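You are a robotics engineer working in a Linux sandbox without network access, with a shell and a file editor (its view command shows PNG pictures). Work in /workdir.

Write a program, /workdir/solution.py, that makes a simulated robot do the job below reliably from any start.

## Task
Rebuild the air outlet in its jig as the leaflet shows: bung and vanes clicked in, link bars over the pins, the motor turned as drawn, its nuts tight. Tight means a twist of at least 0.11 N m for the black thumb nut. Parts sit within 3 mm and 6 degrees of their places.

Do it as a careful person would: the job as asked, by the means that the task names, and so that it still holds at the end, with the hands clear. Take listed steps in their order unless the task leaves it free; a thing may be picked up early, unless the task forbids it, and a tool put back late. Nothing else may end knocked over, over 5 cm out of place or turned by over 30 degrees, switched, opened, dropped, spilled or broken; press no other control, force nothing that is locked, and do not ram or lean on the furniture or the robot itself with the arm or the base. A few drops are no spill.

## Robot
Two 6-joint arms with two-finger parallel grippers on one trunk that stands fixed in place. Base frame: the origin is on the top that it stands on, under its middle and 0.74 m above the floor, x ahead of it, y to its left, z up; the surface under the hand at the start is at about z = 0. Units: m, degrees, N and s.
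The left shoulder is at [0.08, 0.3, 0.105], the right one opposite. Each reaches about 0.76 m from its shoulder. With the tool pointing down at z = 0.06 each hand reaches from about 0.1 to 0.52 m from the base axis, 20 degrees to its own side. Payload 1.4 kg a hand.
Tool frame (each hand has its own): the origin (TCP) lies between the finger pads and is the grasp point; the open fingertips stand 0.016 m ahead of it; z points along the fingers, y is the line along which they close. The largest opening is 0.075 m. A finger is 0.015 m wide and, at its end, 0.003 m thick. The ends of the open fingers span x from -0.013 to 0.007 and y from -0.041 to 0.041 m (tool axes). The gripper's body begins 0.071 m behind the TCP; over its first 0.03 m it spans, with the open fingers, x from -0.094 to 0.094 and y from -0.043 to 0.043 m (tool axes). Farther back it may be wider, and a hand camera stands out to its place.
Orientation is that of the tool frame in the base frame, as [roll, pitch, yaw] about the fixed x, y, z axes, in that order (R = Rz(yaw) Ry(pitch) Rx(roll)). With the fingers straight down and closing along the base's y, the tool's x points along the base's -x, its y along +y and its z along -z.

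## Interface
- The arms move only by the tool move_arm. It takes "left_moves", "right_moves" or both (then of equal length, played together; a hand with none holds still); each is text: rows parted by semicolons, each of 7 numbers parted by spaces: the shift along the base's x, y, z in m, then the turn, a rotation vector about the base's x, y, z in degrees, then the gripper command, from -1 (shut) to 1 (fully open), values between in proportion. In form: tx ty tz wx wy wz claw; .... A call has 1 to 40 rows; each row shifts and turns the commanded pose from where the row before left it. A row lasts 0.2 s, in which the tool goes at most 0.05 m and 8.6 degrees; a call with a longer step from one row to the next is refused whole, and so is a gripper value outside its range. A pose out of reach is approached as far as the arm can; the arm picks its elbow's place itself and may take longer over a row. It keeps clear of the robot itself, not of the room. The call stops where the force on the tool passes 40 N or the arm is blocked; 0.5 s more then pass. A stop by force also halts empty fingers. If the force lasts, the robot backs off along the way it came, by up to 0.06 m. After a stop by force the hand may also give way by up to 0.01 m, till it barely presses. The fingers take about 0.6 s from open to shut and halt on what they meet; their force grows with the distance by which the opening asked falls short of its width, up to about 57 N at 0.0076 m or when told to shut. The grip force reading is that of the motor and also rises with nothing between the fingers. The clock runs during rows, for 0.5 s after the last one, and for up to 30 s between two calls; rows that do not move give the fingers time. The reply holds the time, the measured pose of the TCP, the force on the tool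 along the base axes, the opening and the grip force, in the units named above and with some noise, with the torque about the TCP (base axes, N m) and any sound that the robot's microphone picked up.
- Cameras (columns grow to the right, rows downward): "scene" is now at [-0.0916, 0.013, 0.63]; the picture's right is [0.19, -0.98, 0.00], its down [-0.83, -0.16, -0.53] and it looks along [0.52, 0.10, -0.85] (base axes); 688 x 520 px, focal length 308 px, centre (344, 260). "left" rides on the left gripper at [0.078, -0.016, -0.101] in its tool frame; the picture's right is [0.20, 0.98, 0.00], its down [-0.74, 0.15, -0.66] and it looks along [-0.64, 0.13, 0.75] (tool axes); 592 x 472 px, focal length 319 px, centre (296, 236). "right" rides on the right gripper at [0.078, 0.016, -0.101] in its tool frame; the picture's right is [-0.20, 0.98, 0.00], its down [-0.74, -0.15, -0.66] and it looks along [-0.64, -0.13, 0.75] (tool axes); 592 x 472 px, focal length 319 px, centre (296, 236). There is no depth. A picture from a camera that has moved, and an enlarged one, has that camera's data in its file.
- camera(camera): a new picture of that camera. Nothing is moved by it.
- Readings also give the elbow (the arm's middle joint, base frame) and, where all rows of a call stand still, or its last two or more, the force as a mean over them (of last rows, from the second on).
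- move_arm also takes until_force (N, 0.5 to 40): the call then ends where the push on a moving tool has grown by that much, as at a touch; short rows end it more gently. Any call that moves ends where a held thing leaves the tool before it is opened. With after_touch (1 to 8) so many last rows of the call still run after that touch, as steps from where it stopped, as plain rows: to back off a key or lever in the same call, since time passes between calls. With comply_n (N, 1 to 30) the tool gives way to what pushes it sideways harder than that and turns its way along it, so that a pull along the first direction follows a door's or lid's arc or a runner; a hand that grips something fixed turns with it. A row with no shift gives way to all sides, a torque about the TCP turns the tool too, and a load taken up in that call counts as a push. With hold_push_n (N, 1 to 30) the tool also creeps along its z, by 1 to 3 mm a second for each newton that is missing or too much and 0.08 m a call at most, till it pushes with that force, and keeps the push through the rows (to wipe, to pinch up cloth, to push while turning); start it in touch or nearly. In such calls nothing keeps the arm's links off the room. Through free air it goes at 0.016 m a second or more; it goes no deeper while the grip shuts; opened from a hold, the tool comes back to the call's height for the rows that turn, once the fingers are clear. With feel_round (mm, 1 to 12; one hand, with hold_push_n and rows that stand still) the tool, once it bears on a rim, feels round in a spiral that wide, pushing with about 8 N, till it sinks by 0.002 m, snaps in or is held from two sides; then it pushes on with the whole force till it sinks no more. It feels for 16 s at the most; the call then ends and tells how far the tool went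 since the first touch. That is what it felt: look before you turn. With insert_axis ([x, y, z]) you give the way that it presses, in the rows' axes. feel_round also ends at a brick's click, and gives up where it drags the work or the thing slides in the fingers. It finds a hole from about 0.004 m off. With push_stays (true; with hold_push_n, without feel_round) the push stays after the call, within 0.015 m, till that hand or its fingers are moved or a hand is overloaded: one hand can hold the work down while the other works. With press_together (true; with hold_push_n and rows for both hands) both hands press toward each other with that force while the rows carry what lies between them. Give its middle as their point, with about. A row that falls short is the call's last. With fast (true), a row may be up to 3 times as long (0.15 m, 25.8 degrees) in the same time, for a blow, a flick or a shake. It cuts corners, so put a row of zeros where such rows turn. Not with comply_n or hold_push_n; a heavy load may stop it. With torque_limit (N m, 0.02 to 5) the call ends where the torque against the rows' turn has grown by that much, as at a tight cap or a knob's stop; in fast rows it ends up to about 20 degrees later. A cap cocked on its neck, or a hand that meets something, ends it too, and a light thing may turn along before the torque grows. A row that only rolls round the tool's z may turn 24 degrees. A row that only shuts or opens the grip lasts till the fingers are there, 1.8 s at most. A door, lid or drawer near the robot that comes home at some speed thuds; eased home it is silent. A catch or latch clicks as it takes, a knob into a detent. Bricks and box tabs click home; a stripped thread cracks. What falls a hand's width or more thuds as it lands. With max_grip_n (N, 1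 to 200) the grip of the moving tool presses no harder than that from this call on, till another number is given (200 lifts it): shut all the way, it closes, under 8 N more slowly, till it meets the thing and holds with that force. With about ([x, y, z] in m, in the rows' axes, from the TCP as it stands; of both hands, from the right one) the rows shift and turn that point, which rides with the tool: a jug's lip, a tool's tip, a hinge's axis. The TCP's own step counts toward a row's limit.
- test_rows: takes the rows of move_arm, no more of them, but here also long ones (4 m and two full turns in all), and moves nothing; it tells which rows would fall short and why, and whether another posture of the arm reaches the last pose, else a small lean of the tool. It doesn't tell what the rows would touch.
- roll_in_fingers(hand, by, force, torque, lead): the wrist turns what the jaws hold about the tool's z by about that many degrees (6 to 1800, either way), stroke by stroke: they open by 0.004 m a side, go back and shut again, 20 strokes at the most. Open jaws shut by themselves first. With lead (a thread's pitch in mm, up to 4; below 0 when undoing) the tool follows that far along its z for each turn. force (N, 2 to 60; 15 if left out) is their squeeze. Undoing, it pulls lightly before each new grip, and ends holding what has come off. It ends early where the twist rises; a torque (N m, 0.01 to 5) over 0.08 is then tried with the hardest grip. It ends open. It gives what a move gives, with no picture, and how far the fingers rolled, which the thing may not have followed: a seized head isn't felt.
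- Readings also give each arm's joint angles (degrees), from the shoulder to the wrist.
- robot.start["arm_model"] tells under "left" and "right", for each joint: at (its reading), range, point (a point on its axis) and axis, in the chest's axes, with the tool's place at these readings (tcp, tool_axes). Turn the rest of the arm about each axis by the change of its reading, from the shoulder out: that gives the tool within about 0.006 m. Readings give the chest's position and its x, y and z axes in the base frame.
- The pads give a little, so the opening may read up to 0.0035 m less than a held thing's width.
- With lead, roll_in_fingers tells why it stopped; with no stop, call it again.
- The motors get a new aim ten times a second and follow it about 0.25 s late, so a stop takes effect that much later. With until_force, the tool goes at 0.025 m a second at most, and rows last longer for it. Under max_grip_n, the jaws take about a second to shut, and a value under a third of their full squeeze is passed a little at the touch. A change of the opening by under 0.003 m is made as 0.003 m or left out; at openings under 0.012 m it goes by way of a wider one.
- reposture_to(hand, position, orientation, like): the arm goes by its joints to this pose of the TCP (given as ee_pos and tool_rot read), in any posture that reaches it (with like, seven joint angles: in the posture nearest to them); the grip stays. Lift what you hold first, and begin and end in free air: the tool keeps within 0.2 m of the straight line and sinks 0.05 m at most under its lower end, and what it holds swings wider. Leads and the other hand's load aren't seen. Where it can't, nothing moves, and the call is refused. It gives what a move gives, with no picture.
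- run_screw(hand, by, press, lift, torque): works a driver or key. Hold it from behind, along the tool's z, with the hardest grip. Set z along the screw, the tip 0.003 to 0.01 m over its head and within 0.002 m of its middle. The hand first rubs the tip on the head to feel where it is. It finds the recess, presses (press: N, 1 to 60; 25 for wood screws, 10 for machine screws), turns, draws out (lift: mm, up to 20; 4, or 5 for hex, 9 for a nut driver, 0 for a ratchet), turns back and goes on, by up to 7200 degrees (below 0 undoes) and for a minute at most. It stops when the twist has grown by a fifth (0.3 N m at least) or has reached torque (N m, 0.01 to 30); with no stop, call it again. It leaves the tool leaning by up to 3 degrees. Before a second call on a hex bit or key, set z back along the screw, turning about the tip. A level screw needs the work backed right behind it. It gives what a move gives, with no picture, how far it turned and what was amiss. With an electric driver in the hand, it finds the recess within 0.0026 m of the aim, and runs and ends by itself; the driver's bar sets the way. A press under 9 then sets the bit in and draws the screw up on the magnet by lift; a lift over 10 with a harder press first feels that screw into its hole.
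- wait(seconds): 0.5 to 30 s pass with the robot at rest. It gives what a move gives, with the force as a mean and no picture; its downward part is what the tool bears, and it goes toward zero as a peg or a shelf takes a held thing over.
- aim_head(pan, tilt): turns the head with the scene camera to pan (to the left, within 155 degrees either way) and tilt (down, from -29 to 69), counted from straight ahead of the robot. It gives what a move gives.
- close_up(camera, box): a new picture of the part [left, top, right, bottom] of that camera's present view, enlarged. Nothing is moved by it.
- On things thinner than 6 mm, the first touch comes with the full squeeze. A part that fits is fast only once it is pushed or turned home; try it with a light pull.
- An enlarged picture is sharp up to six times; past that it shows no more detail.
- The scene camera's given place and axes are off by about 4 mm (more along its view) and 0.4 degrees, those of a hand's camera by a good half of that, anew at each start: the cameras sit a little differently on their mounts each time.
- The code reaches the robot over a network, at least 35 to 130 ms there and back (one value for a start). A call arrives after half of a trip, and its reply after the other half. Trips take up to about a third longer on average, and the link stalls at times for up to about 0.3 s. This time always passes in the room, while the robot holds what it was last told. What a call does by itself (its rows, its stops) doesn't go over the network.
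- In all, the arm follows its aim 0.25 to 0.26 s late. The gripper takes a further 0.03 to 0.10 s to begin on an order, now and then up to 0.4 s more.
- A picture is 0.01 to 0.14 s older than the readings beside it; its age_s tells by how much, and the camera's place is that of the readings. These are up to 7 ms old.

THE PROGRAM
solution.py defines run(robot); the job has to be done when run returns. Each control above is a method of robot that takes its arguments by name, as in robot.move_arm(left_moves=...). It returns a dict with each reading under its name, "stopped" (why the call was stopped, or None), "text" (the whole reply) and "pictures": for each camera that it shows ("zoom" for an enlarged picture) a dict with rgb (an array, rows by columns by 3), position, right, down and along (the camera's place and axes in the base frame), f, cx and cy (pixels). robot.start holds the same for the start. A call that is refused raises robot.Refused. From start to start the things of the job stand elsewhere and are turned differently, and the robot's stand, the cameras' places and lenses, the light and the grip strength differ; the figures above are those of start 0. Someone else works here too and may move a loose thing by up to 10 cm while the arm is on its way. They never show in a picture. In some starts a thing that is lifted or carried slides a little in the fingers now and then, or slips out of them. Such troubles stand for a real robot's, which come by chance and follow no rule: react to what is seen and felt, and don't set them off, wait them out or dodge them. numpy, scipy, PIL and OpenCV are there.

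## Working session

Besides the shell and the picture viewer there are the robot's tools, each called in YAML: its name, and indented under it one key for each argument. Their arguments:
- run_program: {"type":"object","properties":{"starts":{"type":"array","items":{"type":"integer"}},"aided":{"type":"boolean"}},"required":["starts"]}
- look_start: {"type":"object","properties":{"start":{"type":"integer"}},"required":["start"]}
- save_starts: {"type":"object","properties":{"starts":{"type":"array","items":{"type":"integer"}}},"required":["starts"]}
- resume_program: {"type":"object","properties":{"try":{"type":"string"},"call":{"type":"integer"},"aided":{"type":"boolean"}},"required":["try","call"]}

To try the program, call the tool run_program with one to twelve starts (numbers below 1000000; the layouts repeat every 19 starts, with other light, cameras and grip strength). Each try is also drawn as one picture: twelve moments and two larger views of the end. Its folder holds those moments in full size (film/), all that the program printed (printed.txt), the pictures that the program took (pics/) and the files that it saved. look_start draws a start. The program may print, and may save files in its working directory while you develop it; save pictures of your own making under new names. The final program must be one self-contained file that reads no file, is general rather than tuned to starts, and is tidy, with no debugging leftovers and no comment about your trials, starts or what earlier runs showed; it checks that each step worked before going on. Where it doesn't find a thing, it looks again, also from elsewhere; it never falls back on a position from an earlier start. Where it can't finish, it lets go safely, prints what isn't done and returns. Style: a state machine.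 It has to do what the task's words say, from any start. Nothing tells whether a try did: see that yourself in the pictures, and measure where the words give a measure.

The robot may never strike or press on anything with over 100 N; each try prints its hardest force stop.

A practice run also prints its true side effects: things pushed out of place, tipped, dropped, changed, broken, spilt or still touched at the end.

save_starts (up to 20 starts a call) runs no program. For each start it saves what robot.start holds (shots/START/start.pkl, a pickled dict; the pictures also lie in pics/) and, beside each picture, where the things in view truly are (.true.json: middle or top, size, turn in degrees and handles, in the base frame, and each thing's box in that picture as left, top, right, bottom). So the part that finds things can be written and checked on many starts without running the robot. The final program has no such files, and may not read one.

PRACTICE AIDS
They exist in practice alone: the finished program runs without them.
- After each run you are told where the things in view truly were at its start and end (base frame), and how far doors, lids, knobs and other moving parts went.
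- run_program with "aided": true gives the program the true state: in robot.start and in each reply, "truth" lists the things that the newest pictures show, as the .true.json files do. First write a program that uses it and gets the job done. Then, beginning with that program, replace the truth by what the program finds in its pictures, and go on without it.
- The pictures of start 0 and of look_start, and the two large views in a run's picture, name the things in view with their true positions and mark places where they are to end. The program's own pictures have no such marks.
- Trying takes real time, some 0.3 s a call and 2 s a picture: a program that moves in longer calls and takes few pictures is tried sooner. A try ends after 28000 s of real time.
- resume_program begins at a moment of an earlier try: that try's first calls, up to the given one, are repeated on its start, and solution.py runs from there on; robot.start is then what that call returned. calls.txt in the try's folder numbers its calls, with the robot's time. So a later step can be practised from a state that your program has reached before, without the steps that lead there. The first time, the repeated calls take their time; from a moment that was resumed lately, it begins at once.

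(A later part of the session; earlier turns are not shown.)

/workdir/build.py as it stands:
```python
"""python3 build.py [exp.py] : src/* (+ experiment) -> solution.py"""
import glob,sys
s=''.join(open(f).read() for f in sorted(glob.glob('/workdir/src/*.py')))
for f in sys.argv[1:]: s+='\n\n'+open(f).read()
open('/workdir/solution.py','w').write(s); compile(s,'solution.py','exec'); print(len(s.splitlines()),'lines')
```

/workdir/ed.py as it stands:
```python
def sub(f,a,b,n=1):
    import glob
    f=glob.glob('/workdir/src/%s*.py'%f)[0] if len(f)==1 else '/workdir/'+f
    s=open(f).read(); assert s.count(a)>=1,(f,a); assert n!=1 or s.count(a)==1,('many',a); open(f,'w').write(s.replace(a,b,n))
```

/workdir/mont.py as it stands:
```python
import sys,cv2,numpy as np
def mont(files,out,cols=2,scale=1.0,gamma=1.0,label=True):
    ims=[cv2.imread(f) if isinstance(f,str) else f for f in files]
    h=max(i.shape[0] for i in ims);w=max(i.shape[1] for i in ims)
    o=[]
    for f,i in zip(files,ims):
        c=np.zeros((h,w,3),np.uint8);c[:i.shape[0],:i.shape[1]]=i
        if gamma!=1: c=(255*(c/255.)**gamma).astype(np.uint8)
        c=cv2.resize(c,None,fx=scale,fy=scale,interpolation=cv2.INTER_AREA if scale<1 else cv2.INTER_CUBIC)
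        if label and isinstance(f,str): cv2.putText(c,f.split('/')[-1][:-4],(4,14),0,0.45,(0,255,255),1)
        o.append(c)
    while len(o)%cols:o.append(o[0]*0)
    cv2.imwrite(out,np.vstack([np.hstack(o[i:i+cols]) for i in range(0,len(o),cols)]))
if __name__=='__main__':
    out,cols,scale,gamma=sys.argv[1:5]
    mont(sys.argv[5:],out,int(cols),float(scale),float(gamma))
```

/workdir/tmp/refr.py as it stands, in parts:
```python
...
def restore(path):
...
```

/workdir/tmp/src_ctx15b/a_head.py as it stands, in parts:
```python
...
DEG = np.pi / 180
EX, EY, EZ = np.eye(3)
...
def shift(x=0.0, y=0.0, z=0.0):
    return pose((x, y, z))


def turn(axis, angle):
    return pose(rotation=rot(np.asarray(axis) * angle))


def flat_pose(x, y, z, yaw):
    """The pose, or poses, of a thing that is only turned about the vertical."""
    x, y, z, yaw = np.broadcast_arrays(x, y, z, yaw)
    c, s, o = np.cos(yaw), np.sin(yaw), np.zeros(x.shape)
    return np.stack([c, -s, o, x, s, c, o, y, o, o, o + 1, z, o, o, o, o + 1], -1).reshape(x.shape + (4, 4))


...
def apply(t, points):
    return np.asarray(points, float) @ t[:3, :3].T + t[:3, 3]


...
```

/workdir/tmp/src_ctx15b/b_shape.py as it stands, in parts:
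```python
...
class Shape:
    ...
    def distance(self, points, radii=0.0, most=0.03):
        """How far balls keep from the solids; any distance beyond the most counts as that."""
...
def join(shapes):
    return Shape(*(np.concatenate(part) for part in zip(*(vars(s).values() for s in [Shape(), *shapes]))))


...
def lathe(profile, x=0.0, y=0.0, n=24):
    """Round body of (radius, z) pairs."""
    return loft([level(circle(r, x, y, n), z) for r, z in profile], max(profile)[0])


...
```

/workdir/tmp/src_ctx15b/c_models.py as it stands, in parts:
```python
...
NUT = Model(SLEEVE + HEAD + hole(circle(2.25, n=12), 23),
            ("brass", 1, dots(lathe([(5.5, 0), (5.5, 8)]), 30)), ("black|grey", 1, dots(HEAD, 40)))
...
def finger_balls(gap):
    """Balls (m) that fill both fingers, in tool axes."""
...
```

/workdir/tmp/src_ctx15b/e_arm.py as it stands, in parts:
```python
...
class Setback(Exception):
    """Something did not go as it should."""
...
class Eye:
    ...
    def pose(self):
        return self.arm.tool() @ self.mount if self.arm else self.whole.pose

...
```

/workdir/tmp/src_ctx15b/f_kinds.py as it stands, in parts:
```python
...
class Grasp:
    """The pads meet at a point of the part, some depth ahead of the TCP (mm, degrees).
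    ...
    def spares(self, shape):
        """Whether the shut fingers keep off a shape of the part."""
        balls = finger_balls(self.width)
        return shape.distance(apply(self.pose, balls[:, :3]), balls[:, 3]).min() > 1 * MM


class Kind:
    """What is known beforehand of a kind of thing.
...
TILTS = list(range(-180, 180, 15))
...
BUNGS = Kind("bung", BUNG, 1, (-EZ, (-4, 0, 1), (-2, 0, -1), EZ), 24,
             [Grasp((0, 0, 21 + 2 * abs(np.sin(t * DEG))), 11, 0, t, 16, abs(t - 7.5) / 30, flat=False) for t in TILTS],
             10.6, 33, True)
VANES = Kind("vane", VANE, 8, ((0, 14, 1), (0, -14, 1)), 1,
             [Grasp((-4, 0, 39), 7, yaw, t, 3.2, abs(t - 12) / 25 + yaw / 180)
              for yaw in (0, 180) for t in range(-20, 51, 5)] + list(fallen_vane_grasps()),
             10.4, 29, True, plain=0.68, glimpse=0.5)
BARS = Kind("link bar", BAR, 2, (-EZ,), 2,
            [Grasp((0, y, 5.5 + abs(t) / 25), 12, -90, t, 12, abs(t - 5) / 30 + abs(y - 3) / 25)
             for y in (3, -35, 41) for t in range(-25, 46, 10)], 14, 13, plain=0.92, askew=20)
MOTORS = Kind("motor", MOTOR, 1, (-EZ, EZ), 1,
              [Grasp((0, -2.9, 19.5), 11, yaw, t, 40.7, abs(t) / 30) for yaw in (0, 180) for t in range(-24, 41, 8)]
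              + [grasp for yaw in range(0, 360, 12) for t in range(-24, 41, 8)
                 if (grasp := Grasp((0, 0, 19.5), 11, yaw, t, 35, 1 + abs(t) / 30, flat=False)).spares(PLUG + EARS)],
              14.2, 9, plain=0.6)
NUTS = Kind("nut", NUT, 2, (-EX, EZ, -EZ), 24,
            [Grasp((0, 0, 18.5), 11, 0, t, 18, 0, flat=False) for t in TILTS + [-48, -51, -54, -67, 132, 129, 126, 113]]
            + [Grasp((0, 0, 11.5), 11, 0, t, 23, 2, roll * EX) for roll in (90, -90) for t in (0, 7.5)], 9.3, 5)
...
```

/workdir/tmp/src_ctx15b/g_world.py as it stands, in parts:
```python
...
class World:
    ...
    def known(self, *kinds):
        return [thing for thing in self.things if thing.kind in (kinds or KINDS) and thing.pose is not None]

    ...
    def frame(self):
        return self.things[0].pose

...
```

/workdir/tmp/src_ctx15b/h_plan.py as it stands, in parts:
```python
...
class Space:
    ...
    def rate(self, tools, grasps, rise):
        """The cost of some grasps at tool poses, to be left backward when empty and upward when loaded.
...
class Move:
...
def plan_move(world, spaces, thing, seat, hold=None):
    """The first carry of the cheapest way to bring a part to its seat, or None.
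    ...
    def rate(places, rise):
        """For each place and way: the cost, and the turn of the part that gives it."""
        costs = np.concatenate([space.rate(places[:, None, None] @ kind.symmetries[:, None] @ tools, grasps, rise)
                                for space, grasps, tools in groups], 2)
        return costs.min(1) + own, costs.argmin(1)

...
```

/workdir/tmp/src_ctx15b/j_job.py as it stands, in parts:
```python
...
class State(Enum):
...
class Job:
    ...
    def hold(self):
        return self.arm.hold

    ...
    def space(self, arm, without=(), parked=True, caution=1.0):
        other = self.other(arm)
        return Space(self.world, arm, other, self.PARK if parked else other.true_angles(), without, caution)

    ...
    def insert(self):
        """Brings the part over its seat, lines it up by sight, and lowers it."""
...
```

```bash
cd /workdir; for r in 027 031 033 036 037 038; do grep -H "left the tool\|slipped out\|no click" runs/${r}_start*/printed.txt | cut -c1-110; done; sed -n 55,84p src/c_models.py; grep -n "^FINGER" -A3 src/c_models.py
```

```text
runs/027_start33/printed.txt:nut 1, wind: stopped in row 15 (right hand): the held thing left the tool; the co
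runs/027_start41/printed.txt:nut 1, wind: stopped in row 25 (right hand): the held thing left the tool; the co
runs/027_start41/printed.txt:nut 1, wind: stopped in row 21 (right hand): the held thing left the tool; the co
runs/027_start41/printed.txt:nut 1, wind: stopped in row 16 (right hand): the held thing left the tool; the co
runs/027_start41/printed.txt:nut 1, wind: stopped in row 13 (right hand): the held thing left the tool; the co
runs/027_start41/printed.txt:nut 1, wind: stopped in row 13 (right hand): the held thing left the tool; the co
runs/027_start41/printed.txt:nut 1, wind: stopped in row 13 (right hand): the held thing left the tool; the co
runs/027_start41/printed.txt:nut 1, wind: stopped in row 14 (right hand): the held thing left the tool; the co
runs/027_start41/printed.txt:nut 1, wind: stopped in row 14 (right hand): the held thing left the tool; the co
runs/031_start46/printed.txt:nut 1, insert: stopped in row 24 (right hand): the held thing left the tool; the 
runs/031_start55/printed.txt:nut 2, set_down: stopped in row 26 (right hand): the held thing left the tool; th
runs/033_start63/printed.txt:vane 5, insert: stopped in row 19 (right hand): the held thing left the tool; the
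runs/033_start63/printed.txt:nut 2, set_down: stopped in row 6 (right hand): the held thing left the tool; the
runs/036_start69/printed.txt:motor, insert: stopped in row 7 (right hand): the held thing left the tool; the c
runs/037_start83/printed.txt:motor, insert: stopped in row 37 (right hand): the held thing left the tool; the 
runs/037_start84/printed.txt:motor, pick: stopped in row 7 (right hand): the held thing left the tool; the com
runs/038_start101/printed.txt:nut 2, insert: stopped in row 36 (right hand): the held thing left the tool; the
runs/038_start102/printed.txt:nut 1, set_down: stopped in row 33 (right hand): the held thing left the tool; t
runs/038_start88/printed.txt:nut 2, insert: stopped in row 29 (right hand): the held thing left the tool; the 
runs/038_start93/printed.txt:drain bung, set_down: stopped in row 34 (right hand): the held thing left the too
runs/038_start93/printed.txt:drain bung: no click was heard
runs/038_start93/printed.txt:motor, insert: stopped in row 15 (right hand): the held thing left the tool; the 
HALO = np.array([(30, 0, 8), (30, 0, 23), (30, 0, 38), (25, 0, 50), (9.5, 0, 53), (-8, 0, 62), (-25, 0, 57),
                 (-35, 0, 43), (-38, 0, 29), (-31, 0, 9), (-20, 0, 0), (-14, 0, -8), (0, 0, -17), (14, 0, -8),
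                 (22, 0, -3)]) * MM
FALLEN_VANE = Model(VANE.shape, *VANE.patches, ("black|grey", 0.2, dots(TONGUE, 16)),
                    ("table|white|wood", 1, (np.r_[HALO, HALO], np.repeat([EY, -EY], len(HALO), 0))))

# A link bar lies along its y.  The motor's ears lie along its x, its plug on its -y side.
BAR_BODY = box(-6, 6, -65, 65, 0, 8)
BAR = Model(BAR_BODY + join(hole(rounded(2.7, 2.7, 2, 0, y), 8) for y in (-57, -19, 19, 57)),
            ("teal", 1, dots(BAR_BODY, 60)))

EAR = 12.4
PLUG = box(-7.9, 7.9, -23.3, -15, 12.4, 21.3)
EARS = join(box(*sorted((16 * k, 33 * k)), -6.1, 6.1, 11, EAR) + hole(rounded(2.65, 2.65, 2, 27 * k), EAR)
            for k in (1, -1))
MOTOR = Model(
    join([lathe([(16.15, 0), (17.45, 1.7), (17.45, 21), (16.75, 22)], n=36), PLUG, EARS,
          hole(rectangle(-4, 4, -9, 13), 22, dark=False)]),
    ("blue", 2, spots((-5, 0, 5), (-21.5, -19), 21.4)),
    ("metal", 2, spots((-12, -7, 7, 12), (-10, 0, 10), 22)),
    ("metal", 1, spots((-31, -21, 21, 31), (-4, 4), EAR)),
    ("table|wood", 1, spots((-28, 28), (-20, 20), 6)))

# The bung and a nut stand on their origin, as they do when fitted.
BUNG_BODY = join([lathe([(5.5, 0), (7, 2.5), (7, 10.6)]), lathe([(11, 10.6), (11, 13.6)]),
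                  lathe([(8, 13.6), (8, 25), (7, 26)])])
BUNG = Model(BUNG_BODY, ("red", 1, dots(BUNG_BODY, 60)))
SLEEVE, HEAD = lathe([(5.5, 0), (5.5, 12)]), lathe([(8.95, 12), (8.95, 23)])
NUT = Model(SLEEVE + HEAD + hole(circle(2.25, n=12), 23),
            ("brass", 1, dots(lathe([(5.5, 0), (5.5, 8)]), 30)), ("black|grey", 1, dots(HEAD, 40)))
107:FINGER = [(-42, 6.7, -55, 2.3, 19.3), (-25, 6.5, -40.1, 1.4, 12.35), (-11.6, 6.75, -26.9, 0.27, 6.65),
108-          (4, 6.3, -14.6, -0.15, 4.4), (14.5, 6.1, -4.75, -0.1, 2.5), (16, 2.5, -4.5, 0.5, 2)]
109-
110-
--
161:FINGER_BALLS = finger_balls(0)
```

```bash
cd /workdir; grep -n "drain bung" runs/038_start93/log.txt | head -3; awk '$1>=55 && $1<=140' runs/038_start93/log.txt | cut -c1-200 | head -120
```

```text
1:   0 drain bung survey t0 real0 left F[0.2 0.1 0.6] gap 75.0
54:  46 drain bung choose t92 real150 left F[ 0.9 -0.8  1.2] gap 75.0
55:  46 drain bung plan t92 real150 left F[ 0.9 -0.8  1.2] gap 75.0
  55       steer [-2.8  2.5 -7. ] F[-1.3 -0.3 -3. ] gap 33.8
  56       steer [-0.3 -0.5 -2.6] F[1.1 1.1 0.8] gap 33.8
  57       steer [-1.7  0.2 -2.4] F[-0.3  1.  -1.8] gap 33.8
  58       steer [-2.2  0.7 -1.5] F[0.8 0.1 0.6] gap 33.8
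  60       steer [ 0.5  0.1 -3.5] off [ 403.1 -218.3   15.2] [ -0.3   0.4 -73. ] F[-0.1 -0.6 -2. ] gap 14.3
  60 drain bung set_down t128 real192 right off [ 403.1 -218.3   15.2] [ -0.3   0.4 -73. ] F[-0.1 -0.6 -2. ] gap 14.3
  61    !! None stopped in row 34 (right hand): the held thing left the tool; the commanded pose is now the measured one
  62   SETBACK Stopped('stopped in row 34 (right hand): the held thing left the tool; the commanded pose is now the measured one')
  62 drain bung recover t137 real199 right off [ 6.6  1.5 28.4] [ 0.1 -0.1 -1.1] F[0.  0.2 0.1] gap 0.0
  64       steer [ 0.2 -1.  -2.9] F[-1.   0.3 -2.5] gap 20.1
  64 drain bung choose t140 real201 right F[-1.   0.3 -2.5] gap 20.1
  64 drain bung plan t140 real201 right F[-1.   0.3 -2.5] gap 20.1
  64   move left final w16 cost 0.2 to [299.1 253.3  10.4] lean 0>0
  64 drain bung pick t140 real201 right F[-1.   0.3 -2.5] gap 20.1
  69    fit bung NO sup 0.00 n0 col 0.00 sh 1.00 at [140.  20.  13.] yaw -105 up 1.00 moved [ 0.  0. -0. -0. -0. -0.] n023
  69 drain bung find t155 real212 left F[-0.6  1.   0.7] gap 33.5
  70    frame True 0.97 n81 m0.97 tcp moved [ 0.4 -0.3  0.2] [-0.1  0.   0.1] 
  70   survey left [144.  100.2 181.8] walls [ 780. -560.  660.] lost ['bung']
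  71    fit bung OK sup 1.00 n182 col 0.96 sh 1.00 at [161.8  58.7  12.4] yaw 97 up -0.24 moved [ 1.8 -0.5  0.5 -4.3 -0.   0.9] n024
  71 drain bung plan t155 real215 left F[-0.6  1.   0.7] gap 33.5
  71   move left relay w16 cost 9.4 to [ 88.4 580.    5.1] lean 14>30
  71 drain bung pick t155 real221 left F[-0.6  1.   0.7] gap 33.5
  74    fit bung OK sup 0.96 n179 col 0.99 sh 1.00 at [162.1  57.7  12.2] yaw 96 up -0.26 moved [ 1.4  0.1 -0.9  0.4 -0.8 -0. ] n025
  75       steer [-1.6  0.2  0.1] F[0.6 0.6 1.5] gap 33.5
  76    fit bung OK sup 0.98 n244 col 0.99 sh 1.00 at [161.9  57.6  12. ] yaw 96 up -0.25 moved [-0.  -0.2 -0.  -0.1 -0.7  0.2] n026
  77       steer [ 0.  -0.4 -0.4] F[1.1 0.5 1.6] gap 33.5
  78   SETBACK Setback('the fingers shut to 20.1 mm')
  78 drain bung recover t173 real234 left F[-0.2  0.4  1.4] gap 20.1
  80       steer [ 0.  -0.1  0.4] F[-1.3 -0.9 -2. ] gap 40.3
  80 drain bung choose t176 real236 left F[-1.3 -0.9 -2. ] gap 40.3
  80 drain bung plan t176 real236 left F[-1.3 -0.9 -2. ] gap 40.3
  80   move right relay w16 cost 10.2 to [134.2   9.9   5.1] lean 1>44
  80 drain bung pick t176 real243 left F[-1.3 -0.9 -2. ] gap 40.3
  85    fit bung OK sup 0.95 n148 col 0.96 sh 1.00 at [166.5  60.8  13.6] yaw -80 up -0.24 moved [-2.2 -6.3  2.2 -6.4  0.1 -1. ] n027
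  86       steer [ 0.9 -1.4  0.8] F[-0.7 -0.5  1.3] gap 34.1
  87    fit bung OK sup 0.95 n212 col 0.97 sh 1.00 at [166.   60.9  12.7] yaw -84 up -0.25 moved [0.8 0.4 0.5 0.  0.2 0. ] n028
  88       steer [0.2 1.2 0.3] F[-0.1 -0.1  2.6] gap 34.1
  90       steer [-0.2 -0.2 -3.1] off [34.8 38.5 27.9] [-43.5  -7.3  39.5] F[ 0.4 -0.5 -1.7] gap 14.3
  90 drain bung set_down t204 real265 right off [34.8 38.5 27.9] [-43.5  -7.3  39.5] F[ 0.4 -0.5 -1.7] gap 14.3
  92    frame False 0.94 n47 m0.94 tcp moved [0. 0. 0.] [0. 0. 0.] n029
  92    held 0.99/0.84 0.99/0.84 1.00/0.84 shift [ 0.  -0.7  0.1] [-0.4 -0.6 -0. ] n030
  93       steer [0.6 0.4 1.9] off [0.6 0.4 1.9] [-0.   0.2  0.3] F[-0.1 -1.1  3.6] gap 14.3
  94       press 3 off [0.6 0.5 1. ] [0.2 0.1 0.3] F[-0.2 -2.3  8.3] gap 14.3
  94 drain bung release t213 real278 right off [0.6 0.5 1. ] [0.2 0.1 0.3] F[-0.2 -2.3  8.3] gap 14.3
  96       steer [0.2 0.8 0.6] F[-0.1  2.6 -0.2] gap 34.4
  96 drain bung plan t216 real280 right F[-0.1  2.6 -0.2] gap 34.4
  96   move left final w16 cost 1.3 to [299.1 253.3  10.4] lean 35>30
  96 drain bung pick t216 real280 right F[-0.1  2.6 -0.2] gap 34.4
 101    fit bung OK sup 0.98 n168 col 0.96 sh 1.00 at [136.7  20.1  12.1] yaw 39 up 0.44 moved [ -1.7  -0.1  -0.6 -11.   -2.8   4. ] n031
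 101 drain bung plan t231 real292 left F[-0.2  0.8  1.8] gap 34.4
 101   move left final w16 cost 2.0 to [299.1 253.3  10.4] lean 27>45
 101 drain bung pick t231 real292 left F[-0.2  0.8  1.8] gap 34.4
 104    fit bung OK sup 1.00 n183 col 0.95 sh 1.00 at [134.5  19.7  12.8] yaw -58 up 0.44 moved [ 0.2 -2.3 -0.6 -0.2 -0.3  2.7] n032
 105       steer [-0.1  0.8  2. ] F[ 0.9 -0.2  0.9] gap 34.4
 106    fit bung OK sup 0.99 n263 col 0.95 sh 1.00 at [134.8  18.8  12.4] yaw -60 up 0.44 moved [ 0.3  0.5 -0.9  0.  -0.4  0.8] n033
 107       steer [-0.5 -1.   1. ] F[ 1.9 -0.2  1.3] gap 34.4
 109       steer [-0.3  0.3 -4.2] off [-168.6 -245.    12. ] [ -32.1  -84.8 -148.4] F[ 0.3 -0.7 -2.7] gap 14.3
 109 drain bung insert t248 real307 left off [-168.6 -245.    12. ] [ -32.1  -84.8 -148.4] F[ 0.3 -0.7 -2.7] gap 14.3
 112    frame True 0.98 n153 m0.96 tcp moved [-0.6 -1.4  0.6] [ 0.8 -0.5 -0. ] 
 112    held 0.95/0.77 0.95/0.78 0.93/0.78 shift [-0.   3.6 -0.6] [ 0.  -6.5 -0. ] n034
 113       steer [1.1 0.5 0.6] off [ 1.2  0.8 15.1] [ 0.5 -0.2  0.1] F[-2.7 -3.5 -0.4] gap 14.3
 114    frame True 0.94 n196 m0.92 tcp moved [-0.4 -0.1  0. ] [ 0.3 -0.2  0.1] 
 114    held 0.98/0.77 0.93/0.77 shift [ 0.   0.2 -0.2] [-0.1 -0.6 -0. ] n035
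 115       steer [1.3 0.7 0.4] off [ 1.4  0.8 24. ] [ 0.1 -0.1  0.1] F[-1.8 -1.1  0.4] gap 14.3
 116       steer [-0.3 -0.1  0.3] off [-0.3 -0.1 14.9] [ 0.  -0.1 -0. ] F[0.3 1.  1.7] gap 14.3
 117       steer [0.7 0.3 1.6] off [0.8 0.2 3.6] [-0.1 -0.1  0. ] F[1.  1.1 5.2] gap 14.3
 118       press 4 off [1.  0.4 3.1] [-0.1 -0.2  0. ] F[0.6 0.7 8.3] gap 14.3
 118 drain bung press t268 real336 left off [1.  0.4 3.1] [-0.1 -0.2  0. ] F[0.6 0.7 8.3] gap 14.3
 119       press 5 off [1.6 0.7 2.5] [ 0.1 -0.4  0. ] F[ 1.5  0.5 12.2] gap 14.3
 120       press 9 off [1.8 1.2 1.6] [ 0.3 -0.6 -0.1] F[ 0.6  0.3 17. ] gap 14.3
 121       press 13 off [1.9 1.6 0.6] [ 0.5 -0.5 -0.1] F[ 0.3 -0.3 22.2] gap 14.3
 122       press 17 off [ 1.4  2.2 -0.4] [ 0.8 -0.3 -0.1] F[-0.1 -2.5 25.8] gap 14.3
 123       press 21 off [ 1.3  2.6 -1.5] [ 1.1 -0.3 -0.3] F[-0.8 -3.4 28.9] gap 14.3
 124       press 25 off [ 1.4  2.7 -2.4] [ 1.3 -0.2 -0.4] F[-2.1 -3.6 31.6] gap 14.3
 125       press 29 off [ 1.7  3.1 -3. ] [ 1.5 -0.3 -0.4] F[-1.8 -3.6 35.6] gap 14.3
 126       press 33 off [ 1.3  3.4 -4.6] [ 1.6 -0.1 -0.4] F[-1.6 -3.6 37.6] gap 14.3
 127       press 0 off [0.4 0.7 1.8] [0.5 0.4 0. ] F[0.8 1.2 2.7] gap 14.3
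 127 drain bung release t281 real356 left off [0.4 0.7 1.8] [0.5 0.4 0. ] F[0.8 1.2 2.7] gap 14.3
 129       steer [-0.8 -1.1 -0.2] F[-1.1 -3.2  0.4] gap 34.4
 129 drain bung plan t284 real359 left F[-1.1 -3.2  0.4] gap 34.4
 129 drain bung check t284 real359 left F[-1.1 -3.2  0.4] gap 34.4
 130    frame True 1.00 n183 m0.90 tcp moved [ 0.3  0.4 -1.5] [-0.7 -0.3 -0.2] 
 130    fit bung OK sup 0.96 n213 col 0.97 sh 0.78 at [299.8 253.   24.4] yaw 91 up 1.00 moved [-0.3 -0.6  1.   0.1 -0.3  0.2] n036
 130 drain bung choose t284 real360 left F[-1.1 -3.2  0.4] gap 34.4
 130 vane 1 plan t284 real360 left F[-1.1 -3.2  0.4] gap 34.4
 130   move left final w3 cost 0.1 to [312.3 215.4  21. ] lean 10>10
 130 vane 1 pick t284 real361 left F[-1.1 -3.2  0.4] gap 34.4
 133    fit vane board OK sup 0.93 n551 col 0.75 sh 1.00 at [409.6 228.9  36.1] yaw 6 up 1.00 moved [ 1.3 -1.3 -1.9 -0.1 -0.3 -0. ] n037
 134       steer [1.1 0.3 0.9] F[0.1 0.1 1.4] gap 34.4
 135    fit vane board OK sup 0.91 n543 col 0.60 sh 0.52 at [410.2 229.8  36.8] yaw 6 up 1.00 moved [0.6 1.  0.7 0.2 0.2 0.1] n038
 136       steer [-0.1 -0.8  1.2] F[0.3 0.1 3.1] gap 34.4
 138       steer [-2.5  0.  -5.3] off [88.9 73.6 12.5] [0.1 1.  5.8] F[ 0.5  1.1 -0.8] gap 2.5
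 138 vane 1 insert t300 real377 left off [88.9 73.6 12.5] [0.1 1.  5.8] F[ 0.5  1.1 -0.8] gap 2.5
 140    frame True 0.93 n318 m0.81 tcp moved [-2.2  1.1  1. ] [ 0.  -1.   0.1] 
 140    held 0.95/0.31 0.92/0.31 0.94/0.31 shift [-0.1  0.   0.2] [-0.1 -0.   0.1] n039
```

```bash
cd /workdir; cp -r src tmp/src_ctx16a; cat exp/drop.py; ls exp; python3 - <<'EOF'
from ed import sub
sub('c','''BUNG_BODY = join([lathe([(5.5, 0), (7, 2.5), (7, 10.6)]), lathe([(11, 10.6), (11, 13.6)]),
                  lathe([(8, 13.6), (8, 25), (7, 26)])])
''','''BRIM = lathe([(11, 10.6), (11, 13.6)])
BUNG_BODY = lathe([(5.5, 0), (7, 2.5), (7, 10.6)]) + BRIM + lathe([(8, 13.6), (8, 25), (7, 26)])
''')
EOF
grep -n "BRIM" src/*.py; cat > tmp/g1.py <<'EOF'
import sys; sys.path.insert(0,'/workdir')
from dev import *
for t in TILTS:
    o=[]
    for g in (Grasp((0, 0, 21 + 2 * abs(np.sin(t * DEG))), 11, 0, t, 16, 0, flat=False),Grasp((0,0,3.5),11,0,t,14,0,flat=False)):
        b=finger_balls(g.width); o.append(BRIM.distance(apply(g.pose,b[:,:3]),b[:,3]).min()*1000)
    print(t,np.round(o,1))
EOF
python3 build.py; python3 tmp/g1.py; cat dev.py | head -20
```

```text
# ---- lets vanes fall on purpose, to practise the recovery
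LIMIT[0]=1900; SKIP[0]=False; Job.MOST_SETBACKS=7
DROP={}; RNG=[None]
_send=Arm.send
def send(s,aims,**k):
    j=JOB[0]
    if j and s.hold and j.step.kind is VANES and STATE[0]=='insert' and j.step.name not in DROP:
        if RNG[0] is None: RNG[0]=np.random.default_rng(int(abs(np.sum(j.scene.whole.pose))*1e6))
        DROP[j.step.name]=RNG[0].random()<(.3,.4,.5,.7,.7,.7,.7,.7)[int(j.step.name[-1])-1]
        if DROP[j.step.name]:
            n=int(RNG[0].uniform(.25,1)*len(aims)); _send(s,aims[:n],**k); s.claw=-.68; _send(s,list(aims[n:n+3])+[aims[min(n+2,len(aims)-1)]]); s.claw=-1.; _send(s,[s.aim]*3)
            s.reset_aim(); L('DROPPED',(inv(j.world.frame)@s.hold.placed())[:3,3]*1000); raise Stopped('dropped on purpose')
    return _send(s,aims,**k)
Arm.send=send
_ch=Job.choose
def choose(s):
    for st in s.steps:
        if st.kind is not VANES: st.done=True
    return _ch(s)
Job.choose=choose
dbg.py
drift.py
drop.py
e1.py
e2.py
e3.py
e4.py
e5.py
e6.py
far.py
feel.py
snap.py
surv.py
tr.py
tr2.py
x0.py
src/c_models.py:79:BRIM = lathe([(11, 10.6), (11, 13.6)])
src/c_models.py:80:BUNG_BODY = lathe([(5.5, 0), (7, 2.5), (7, 10.6)]) + BRIM + lathe([(8, 13.6), (8, 25), (7, 26)])
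2428 lines
-180 [-1.9  2.1]
-165 [-2.  1.]
-150 [-2.8  0.2]
-135 [-3.1 -0.2]
-120 [-2.6 -0.2]
-105 [-1.3  0.2]
-90 [-0.9  0.9]
-75 [ 0.5 -0.9]
-60 [ 1.5 -2.2]
-45 [ 2.5 -3. ]
-30 [ 2.2 -3.2]
-15 [ 2.2 -3. ]
0 [ 2.4 -2.2]
15 [ 1.8 -2.9]
30 [ 1.5 -2.9]
45 [ 1.5 -2.6]
60 [ 1.8 -2.9]
75 [ 2.4 -2.8]
90 [ 3.2 -2.3]
105 [ 1.4 -1.7]
120 [-0.1 -0.6]
135 [-1.3  0.7]
150 [-1.9  0.9]
165 [-2.2  1.3]
import glob,json,pickle,os
import numpy as np, cv2
np.set_printoptions(precision=2,suppress=True,linewidth=180)
for _f in sorted(glob.glob('/workdir/src/*.py')): exec(compile(open(_f).read(),_f,'exec'),globals())
from mont import mont
def load(path):
    path=glob.glob(path if path.endswith('.png') else path+'*.png')[0]
    d=json.load(open(path[:-4]+'.json')); d['rgb']=cv2.imread(path)[:,:,::-1].copy(); p=Picture(d); p.name=path; return p
def canvas(pic,k=1,gamma=0.7):
    im=(255*(pic.rgb[:,:,::-1]/255.)**gamma).astype(np.uint8)
    return cv2.resize(im,None,fx=k,fy=k,interpolation=cv2.INTER_CUBIC) if k!=1 else np.ascontiguousarray(im)
def draw(im,pic,shape,placed,obst=None,k=1,col=(0,255,0),step=4):
    o=Outline(shape,placed,pic,obst,step=step,most=3000)
    for p,b in zip(o.pixels,o.border):
        q=np.round((p+0.5)*k-0.5).astype(int)
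        if 0<=q[0]<im.shape[1] and 0<=q[1]<im.shape[0]: im[q[1]:q[1]+(2 if k>1.5 else 1),q[0]:q[0]+(2 if k>1.5 else 1)]=col if b else (0,200,255)
    return im
def onplane(pic,px,z,T=None):
    T=pic.pose if T is None else T
    d=pic.ray(px)@T[:3,:3].T
```

```bash
cd /workdir; python3 - <<'EOF'
from ed import sub
sub('f','''             [Grasp((0, 0, 21 + 2 * abs(np.sin(t * DEG))), 11, 0, t, 16, abs(t - 7.5) / 30, flat=False) for t in TILTS],
             10.6, 33, True)
''','''             [grasp for grasp in bung_grasps() if grasp.spares(BRIM)], 10.6, 33, True)
''')
sub('f','''def fallen_vane_grasps():''','''def bung_grasps():
    """The bung is taken by its knob or, if it has fallen on its head, by its stem."""
    for t in TILTS:
        yield Grasp((0, 0, 21 + 2 * abs(np.sin(t * DEG))), 11, 0, t, 16, abs(t - 7.5) / 30, flat=False)
        if abs(t) > 120:
            yield Grasp((0, 0, 2.8), 11, 0, t, 14, 3, flat=False)


def fallen_vane_grasps():''')
sub('f','''            [Grasp((0, 0, 18.5), 11, 0, t, 18, 0, flat=False) for t in TILTS + [-48, -51, -54, -67, 132, 129, 126, 113]]
''','''            [Grasp((0, 0, 18.5 if abs(t) < 120 else 14), 11, 0, t, 18, 0, flat=False)
             for t in TILTS + [-48, -51, -54, -67, 132, 129, 126, 113]]
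''')
sub('j','''        self.setbacks = self.effort = self.wound = 0
''','''        self.setbacks = self.effort = self.unheard = self.wound = 0
''')
sub('j','''            print("%s: no click was heard" % self.step.name)
            hold.thing.strayed = True
''','''            self.step.unheard += 1
            hold.thing.strayed = True
''')
sub('j','''        """Looks whether the part sits where it should; if that isn't plain, also from elsewhere."""
''','''        """Looks whether the part sits where it should; if that isn't plain, also from elsewhere.

        What ought to have clicked and didn't is taken anew and pushed again, twice at the most.
        """
''')
sub('j','''        if step.kind is NUTS:
            return State.REACH_NUT
        thing.pose, thing.fast''','''        if step.kind is NUTS:
            return State.REACH_NUT
        if step.kind.clicks and not clicked:
            if step.unheard < 3:
                thing.fitted = False
                raise Setback("no click was heard")
            print("%s: it sits in its place, but no click was heard" % step.name)
        thing.pose, thing.fast''')
EOF
python3 build.py; grep -n "clicked" src/e_arm.py; cat > tmp/p101b.py <<'EOF'
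import sys,time; sys.path.insert(0,'/workdir/tmp')
from refr import *
job=restore('runs/038_start101/snap0464.z')
w=job.world
def show(m,thing):
    if m is None: return 'NONE'
    lean=[np.arccos(np.clip(-(T@m.grasp.pose)[2,2],-1,1))/DEG for T in (thing.pose@m.taken,m.put)]
    return '%s %s w%.0f cost %.1f to %s up %.2f lean %.0f>%.0f'%(m.arm.side,'final' if m.final else 'relay',m.grasp.width*1000,m.cost,(m.put[:3,3]*1000).round(),m.put[2,2],*lean)
def chain(step,P):
    thing=step.thing; thing.pose=P; thing.fitted=thing.fast=False
    for k in range(4):
        for caution in (1,.4,-.2,-1):
            m=plan_move(w,[job.space(a,[thing],caution=caution) for a in job.arms],thing,w.frame@step.seat)
            if m: break
        print('     ',caution,show(m,thing),flush=True)
        if m is None or m.final: break
        thing.pose=m.put
step=job.steps[-1]
print('101'); chain(step,pose((0.3224,-0.3157,0.0195))@turn(EX,np.pi)@pose(-NUTS.middle))
print('table'); chain(step,flat_pose(0.2,0.1,0,0.3)@NUTS.rests[1])
step.thing.pose=None
for t in w.known(VANES,BARS,MOTORS,NUTS): t.pose=None; t.fast=False
step=job.steps[0]
for k,rest in enumerate(BUNGS.rests):
    for x,y,yaw in ((0.2,0.1,0.3),(0.2,-0.25,2)):
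        print('bung',k,x,y); chain(step,flat_pose(x,y,0,yaw)@rest)
print('seat'); chain(step,shift(z=.001)@w.frame@step.seat)
EOF
time python3 tmp/p101b.py
```

```text
2444 lines
156:        self.hold, self.clicked, self.trail, self.mishaps = None, False, [], []
168:        self.clicked |= any(word in str(reply.get("heard")) for word in ("snap", "click"))
101
      -1 NONE
table
      -1 NONE
bung 0 0.2 0.1
      1 left final w16 cost 0.2 to [314. 203.  10.] up 1.00 lean 0>0
bung 0 0.2 -0.25
      1 right relay w16 cost 3.1 to [160. -40.   0.] up 1.00 lean 0>0
      1 left final w16 cost 0.2 to [314. 203.  10.] up 1.00 lean 0>0
bung 1 0.2 0.1
      1 left relay w16 cost 9.9 to [ 70. 126.   5.] up 0.45 lean 14>27
      1 left final w16 cost 1.6 to [314. 203.  10.] up 1.00 lean 35>30
bung 1 0.2 -0.25
      1 right relay w16 cost 8.1 to [154.  50.   5.] up 0.45 lean 29>18
      1 left final w16 cost 1.3 to [314. 203.  10.] up 1.00 lean 35>30
bung 2 0.2 0.1
      1 left final w16 cost 1.8 to [314. 203.  10.] up 1.00 lean 22>45
bung 2 0.2 -0.25
      1 right final w16 cost 2.9 to [314. 203.  10.] up 1.00 lean 33>30
bung 3 0.2 0.1
      1 left relay w14 cost 17.7 to [149.  66.  14.] up -0.24 lean 30>47
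      1 right relay w16 cost 9.0 to [154.  50.   5.] up 0.45 lean 14>30
      1 left final w16 cost 1.3 to [314. 203.  10.] up 1.00 lean 35>30
bung 3 0.2 -0.25
      1 right relay w14 cost 18.0 to [160. -53.  14.] up -0.24 lean 30>47
      1 right relay w16 cost 9.3 to [154.  50.   5.] up 0.45 lean 14>30
      1 left final w16 cost 1.3 to [314. 203.  10.] up 1.00 lean 35>30
seat
      1 left final w16 cost 0.2 to [314. 203.  10.] up 1.00 lean 0>0
real	1m10.715s
user	1m6.403s
sys	0m2.534s
```

```bash
cd /workdir; cat > tmp/p101c.py <<'EOF'
import sys; sys.path.insert(0,'/workdir/tmp')
from refr import *
job=restore('runs/038_start101/snap0464.z')
w=job.world; step=job.steps[-1]; thing=step.thing; job.step=step
TT=TILTS+[-48,-51,-54,-67,132,129,126,113,'r','r','r','r']
tools=np.array([g.pose for g in NUTS.grasps])
for name,P in (('101',pose((0.3224,-0.3157,0.0195))@turn(EX,np.pi)@pose(-NUTS.middle)),('inv',flat_pose(0.2,-0.1,0,0.3)@NUTS.rests[1]),('lying',flat_pose(0.2,-0.1,0,0.3)@NUTS.rests[0]),('lying',flat_pose(0.2,-0.1,0,3.3)@NUTS.rests[0]),('up',flat_pose(0.2,-0.1,0,0.3)@NUTS.rests[2]),('seat',job.seat)):
    thing.pose=P
    for caution in (1,-1):
        sp=job.space(job.arms[1],[thing],caution=caution)
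        c=sp.rate(P[None,None,None]@NUTS.symmetries[:,None]@tools,NUTS.grasps,0.02)[0]
        print(name,P[2,2].round(2),caution,[(t,float(round(x,1))) for t,x in zip(TT,c.min(0)) if np.isfinite(x)])
EOF
python3 tmp/p101c.py; grep -h "^ *[0-9]*   move.*w1[8]\|^ *[0-9]*   move.*w23" runs/038_start*/log.txt | cut -c1-90 | head -50
```

```text
101 -1.0 1 [(-180, 0.0), (-165, 0.3), (-150, 1.0), (-135, 2.1), (150, 0.3), (165, 0.2)]
101 -1.0 -1 [(-180, 0.0), (-165, 0.1), (-150, 0.8), (-135, 1.9), (150, 0.2), (165, 0.0)]
inv -1.0 1 [(-180, 0.0), (-165, 0.3), (-150, 1.0), (150, 0.3), (165, 0.2)]
inv -1.0 -1 [(-180, 0.0), (-165, 0.1), (-150, 0.8), (-135, 1.9), (150, 0.2), (165, 0.0)]
lying 0.0 1 [(-90, 0.3), (-75, 0.3), (-60, 1.0), (-48, 1.9), (-51, 1.7), (-54, 1.5), (-67, 0.5), ('r', 0.0), ('r', 0.1), ('r', 0.3), ('r', 0.5)]
lying 0.0 -1 [(-90, 0.0), (-75, 0.2), (-60, 0.9), (-45, 2.0), (60, 0.9), (-48, 1.8), (-51, 1.5), (-54, 1.3), (-67, 0.3), ('r', 0.0), ('r', 0.0), ('r', 0.2), ('r', 0.3)]
lying 0.0 1 [(-105, 1.2), (105, 0.3), (120, 1.0), (132, 1.9), (129, 1.7), (126, 1.5), (113, 0.5), ('r', 0.9), ('r', 0.0), ('r', 0.1)]
lying 0.0 -1 [(-120, 0.4), (-105, 1.0), (105, 0.2), (120, 0.9), (135, 2.0), (132, 1.8), (129, 1.5), (126, 1.3), (113, 0.3), ('r', 0.8), ('r', 0.5), ('r', 0.0), ('r', 0.0)]
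up 1.0 1 [(-30, 0.0), (-15, 0.0), (0, 0.0), (15, 0.0), (30, 0.5), (45, 1.5)]
up 1.0 -1 [(-30, 0.0), (-15, 0.0), (0, 0.0), (15, 0.0), (30, 0.5), (45, 1.5)]
seat 1.0 1 [(-45, 0.0), (-30, 0.0), (-15, 0.0), (0, 0.0), (15, 0.0), (30, 0.5), (45, 1.5), (-48, 0.0), (-51, 0.0), (-54, 0.1)]
seat 1.0 -1 [(-60, 1.0), (-45, 0.0), (-30, 0.0), (-15, 0.0), (0, 0.0), (15, 0.0), (30, 0.5), (45, 1.5), (60, 2.5), (-48, 0.0), (-51, 0.0), (-54, 0.0)]
 348   move left final w18 cost 3.1 to [301.1 -69.4  25.9] lean 42>48
 441   move left relay w18 cost 6.3 to [114.3 130.    8.9] lean 15>15
 457   move right final w18 cost 2.1 to [247.1 -69.3  25.9] lean 39>51
 359   move right final w18 cost 3.0 to [ 352.7 -178.1   25.9] lean 36>54
 448   move right final w18 cost 1.5 to [ 298.7 -177.9   25.9] lean 36>54
 335   move right relay w18 cost 5.5 to [154.2 -70.    8.9] lean 15>15
 347   move right final w18 cost 1.7 to [ 349.3 -178.    25.9] lean 39>51
 355   move right final w18 cost 2.9 to [ 349.3 -178.    25.9] lean 36>54
 444   move right relay w18 cost 5.2 to [ 171.5 -120.     8.9] lean 0>0
 459   move right final w18 cost 1.5 to [ 295.3 -177.9   25.9] lean 36>54
 371   move right relay w18 cost 4.2 to [140.   -8.5   8.9] lean 0>0
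 385   move right final w18 cost 1.7 to [ 343.3 -276.5   25.9] lean 39>51
 470   move right relay w18 cost 6.7 to [ 170.  -545.7    8.9] lean 15>15
 486   move right final w18 cost 1.9 to [ 289.3 -276.4   25.9] lean 36>54
 394   move right relay w18 cost 4.2 to [134.2  30.    8.9] lean 0>0
 409   move right final w18 cost 1.7 to [ 337.6 -272.9   25.9] lean 39>51
 498   move right relay w18 cost 6.1 to [ 150.  -565.7    8.9] lean 15>15
 514   move right final w18 cost 1.5 to [ 283.6 -272.9   25.9] lean 36>54
 532   move right final w18 cost 2.3 to [ 283.6 -272.9   25.9] lean 10>45
 403   move right relay w18 cost 11.8 to [160.  -71.5   8.9] lean 45>45
 414   move right relay w18 cost 14.1 to [160.  -71.5   8.9] lean 45>45
 432   move left final w18 cost 3.6 to [ 341.3 -127.4   25.9] lean 42>48
 524   move right relay w23 cost 6.9 to [154.2 -50.    8.9] lean 18>0
 538   move right final w18 cost 1.5 to [ 287.3 -127.7   25.9] lean 36>54
 393   move right relay w18 cost 5.9 to [ 154.2 -150.     8.9] lean 30>30
 407   move right final w18 cost 1.9 to [ 337.8 -180.2   25.9] lean 39>51
 495   move right final w18 cost 1.5 to [ 283.8 -180.1   25.9] lean 36>54
 348   move right relay w18 cost 7.3 to [ 265.8 -310.     8.9] lean 30>30
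 365   move right final w18 cost 1.5 to [ 347.6 -123.1   25.9] lean 36>54
 452   move right final w18 cost 1.5 to [ 293.6 -122.8   25.9] lean 36>54
 332   move right final w18 cost 2.5 to [ 293.2 -215.5   25.9] lean 39>51
 416   move right relay w18 cost 8.4 to [110.  -65.7   8.9] lean 0>0
 432   move left relay w18 cost 5.0 to [ 94.2 110.    8.9] lean 0>0
 448   move right final w18 cost 2.0 to [ 239.2 -215.6   25.9] lean 39>51
 330   move right relay w18 cost 4.0 to [160.  -28.5   8.9] lean 0>0
 344   move right final w18 cost 1.5 to [ 351.8 -121.4   25.9] lean 36>54
 431   move right relay w18 cost 5.5 to [160.  -28.5   8.9] lean 0>0
 447   move right final w18 cost 1.5 to [ 297.8 -121.2   25.9] lean 36>54
 344   move left final w18 cost 5.2 to [ 349.2 -162.1   25.9] lean 42>48
 366   move left final w18 cost 4.8 to [ 349.2 -162.1   25.9] lean 42>48
 446   move right relay w23 cost 7.5 to [ 245.8 -530.     8.9] lean 15>0
 460   move right final w18 cost 1.5 to [ 295.2 -161.9   25.9] lean 36>54
 440   move right relay w18 cost 5.2 to [154.2 -70.    8.9] lean 15>15
 456   move right final w18 cost 1.9 to [ 345.7 -366.9   25.9] lean 42>48
 483   move right final w18 cost 0.0 to [ 345.7 -366.9   25.9] lean 29>30
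 560   move right relay w18 cost 4.9 to [154.2 -70.    8.9] lean 15>15
 576   move right final w18 cost 1.5 to [ 291.7 -366.7   25.9] lean 36>54
```

```bash
cd /workdir; python3 - <<'EOF'
from ed import sub
sub('f','''NUTS = Kind("nut", NUT, 2, (-EX, EZ, -EZ), 24,
''','''# A nut that stands on its head can't be turned a full quarter on the table: it is let go nearly on its side.
NUTS = Kind("nut", NUT, 2, (-EX, EZ, -EZ, (-3, 0, 1)), 24,
''')
EOF
sed -i 's/^step.thing.pose=None/sys.exit()/' tmp/p101b.py; python3 tmp/p101b.py; cat snap.py; head -c 300 exp/snap.py; sed -n 455,465p runs/038_start101/calls.txt | cut -c1-150
```

```text
101
      1 right relay w18 cost 11.1 to [ 111. -120.   16.] up -0.32 lean 45>27
      1 right relay w18 cost 4.2 to [160. -28.   9.] up 0.00 lean 18>0
      1 right final w18 cost 1.5 to [ 299. -178.   26.] up 1.00 lean 36>54
table
      1 left relay w18 cost 10.6 to [165. -31.  16.] up -0.32 lean 30>42
      1 right relay w18 cost 4.2 to [160. -28.   9.] up 0.00 lean 18>0
      1 right final w18 cost 1.5 to [ 299. -178.   26.] up 1.00 lean 36>54
"""python3 snap.py run call : exp/snap.py, which makes dbg.py resume from a snapshot"""
import sys,base64
d=base64.b64encode(open('/workdir/runs/%s/snap%04d.z'%(sys.argv[1],int(sys.argv[2])),'rb').read()).decode()
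open('/workdir/exp/snap.py','w').write('SNAP[0]=(%d,%r)\n'%(int(sys.argv[2]),d))
SNAP[0]=(336,'eJzsfQdcVVt2N6JYsHexIHYsIFXAcg4KgooVFbEgUr0g7V6Kig1QqkhRsIAgSkdEKSIC3vtmrfQ2kylJZpJMJpNJJvkyX2aSmUn50r61z2378HxP33uOvje//Z/Ed+89Z5+z99prr/Vfa5+zyLENt7OxsYlJikpP19qEj6bPu1KjtaMKtLYHVudqR1/SjnFWztClRqdmaO00dvnasQfCx9AvUbrkdO24CO14Z42x4VZdsnZCgdaeNZx4STvJWWOnMZ2bnhAbp52sfEyKi8/QTgkfSx+TUz455 921.0 s move_arm
456 922.2 s move_arm
457 924.2 s move_arm
458 932.7 s move_arm
459 933.5 s reposture_to
460 934.7 s move_arm
461 934.8 s camera
462 936.2 s close_up
463 961.1 s camera
464 962.2 s close_up
465 973.9 s camera
```

```bash
cd /workdir; python3 snap.py 038_start101 460; python3 build.py exp/dbg.py exp/snap.py
```

```text
2585 lines
```

resume_program:
  try: "038_start101"
  call: 460

```text
start 101: the program ran to its end; ended at 1322 s after 138 calls; force stops 0; side effects: none; picture: runs/039_start101/film.png
truly, at the start (base frame, m): link bar middle [0.323, 0.397, 0.021], turned -79.0 degrees; link bar middle [0.372, 0.406, 0.021], turned -79.0 degrees; swing motor middle [0.152, -0.381, 0.011], turned 113.0 degrees; air vane middle [0.42, 0.205, 0.042], turned -83.0 degrees; air vane middle [0.425, 0.165, 0.042], turned -83.0 degrees; air vane middle [0.43, 0.126, 0.042], turned -83.0 degrees; air vane middle [0.435, 0.086, 0.042], turned -83.0 degrees; air vane middle [0.447, -0.122, 0.042], turned -88.0 degrees; air vane middle [0.448, -0.162, 0.042], turned -88.0 degrees; air vane middle [0.449, -0.202, 0.042], turned -88.0 degrees; air vane middle [0.45, -0.242, 0.042], turned -88.0 degrees; black thumb nut middle [0.291, -0.435, 0.017], turned -101.0 degrees; black thumb nut middle [0.531, -0.398, 0.009], turned -64.0 degrees; drain bung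 middle [0.18, -0.197, 0.013], turned -155.0 degrees; motor board middle [0.343, -0.37, 0.01], turned -90.0 degrees; link board middle [0.347, 0.401, 0.009], turned -79.0 degrees
truly, at the end (base frame, m): link bar middle [0.335, -0.056, 0.065], turned 90.0 degrees; link bar middle [0.335, 0.113, 0.065], turned 90.0 degrees; swing motor middle [0.317, -0.177, 0.021], turned -90.0 degrees; air vane middle [0.314, 0.17, 0.044], turned -90.0 degrees; air vane middle [0.314, 0.132, 0.044], turned -90.0 degrees; air vane middle [0.314, 0.094, 0.044], turned -90.0 degrees; air vane middle [0.314, 0.056, 0.044], turned -90.0 degrees; air vane middle [0.314, 0.002, 0.044], turned -90.0 degrees; air vane middle [0.314, -0.036, 0.044], turned -90.0 degrees; air vane middle [0.314, -0.074, 0.044], turned -90.0 degrees; air vane middle [0.314, -0.112, 0.044], turned -90.0 degrees; black thumb nut middle [0.291, -0.173, 0.034], turned -148.0 degrees; black thumb nut middle [0.345, -0.173, 0.034], turned -112.0 degrees; drain bung middle [0.306, 0.208, 0.024], turned -79.0 degrees; motor board middle [0.343, -0.37, 0.01], turned -90.0 degrees; link board middle [0.347, 0.401, 0.009], turned -79.0 degrees
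nut 2: it is not where it was
The outlet is rebuilt.
calls 598 real 1202
```

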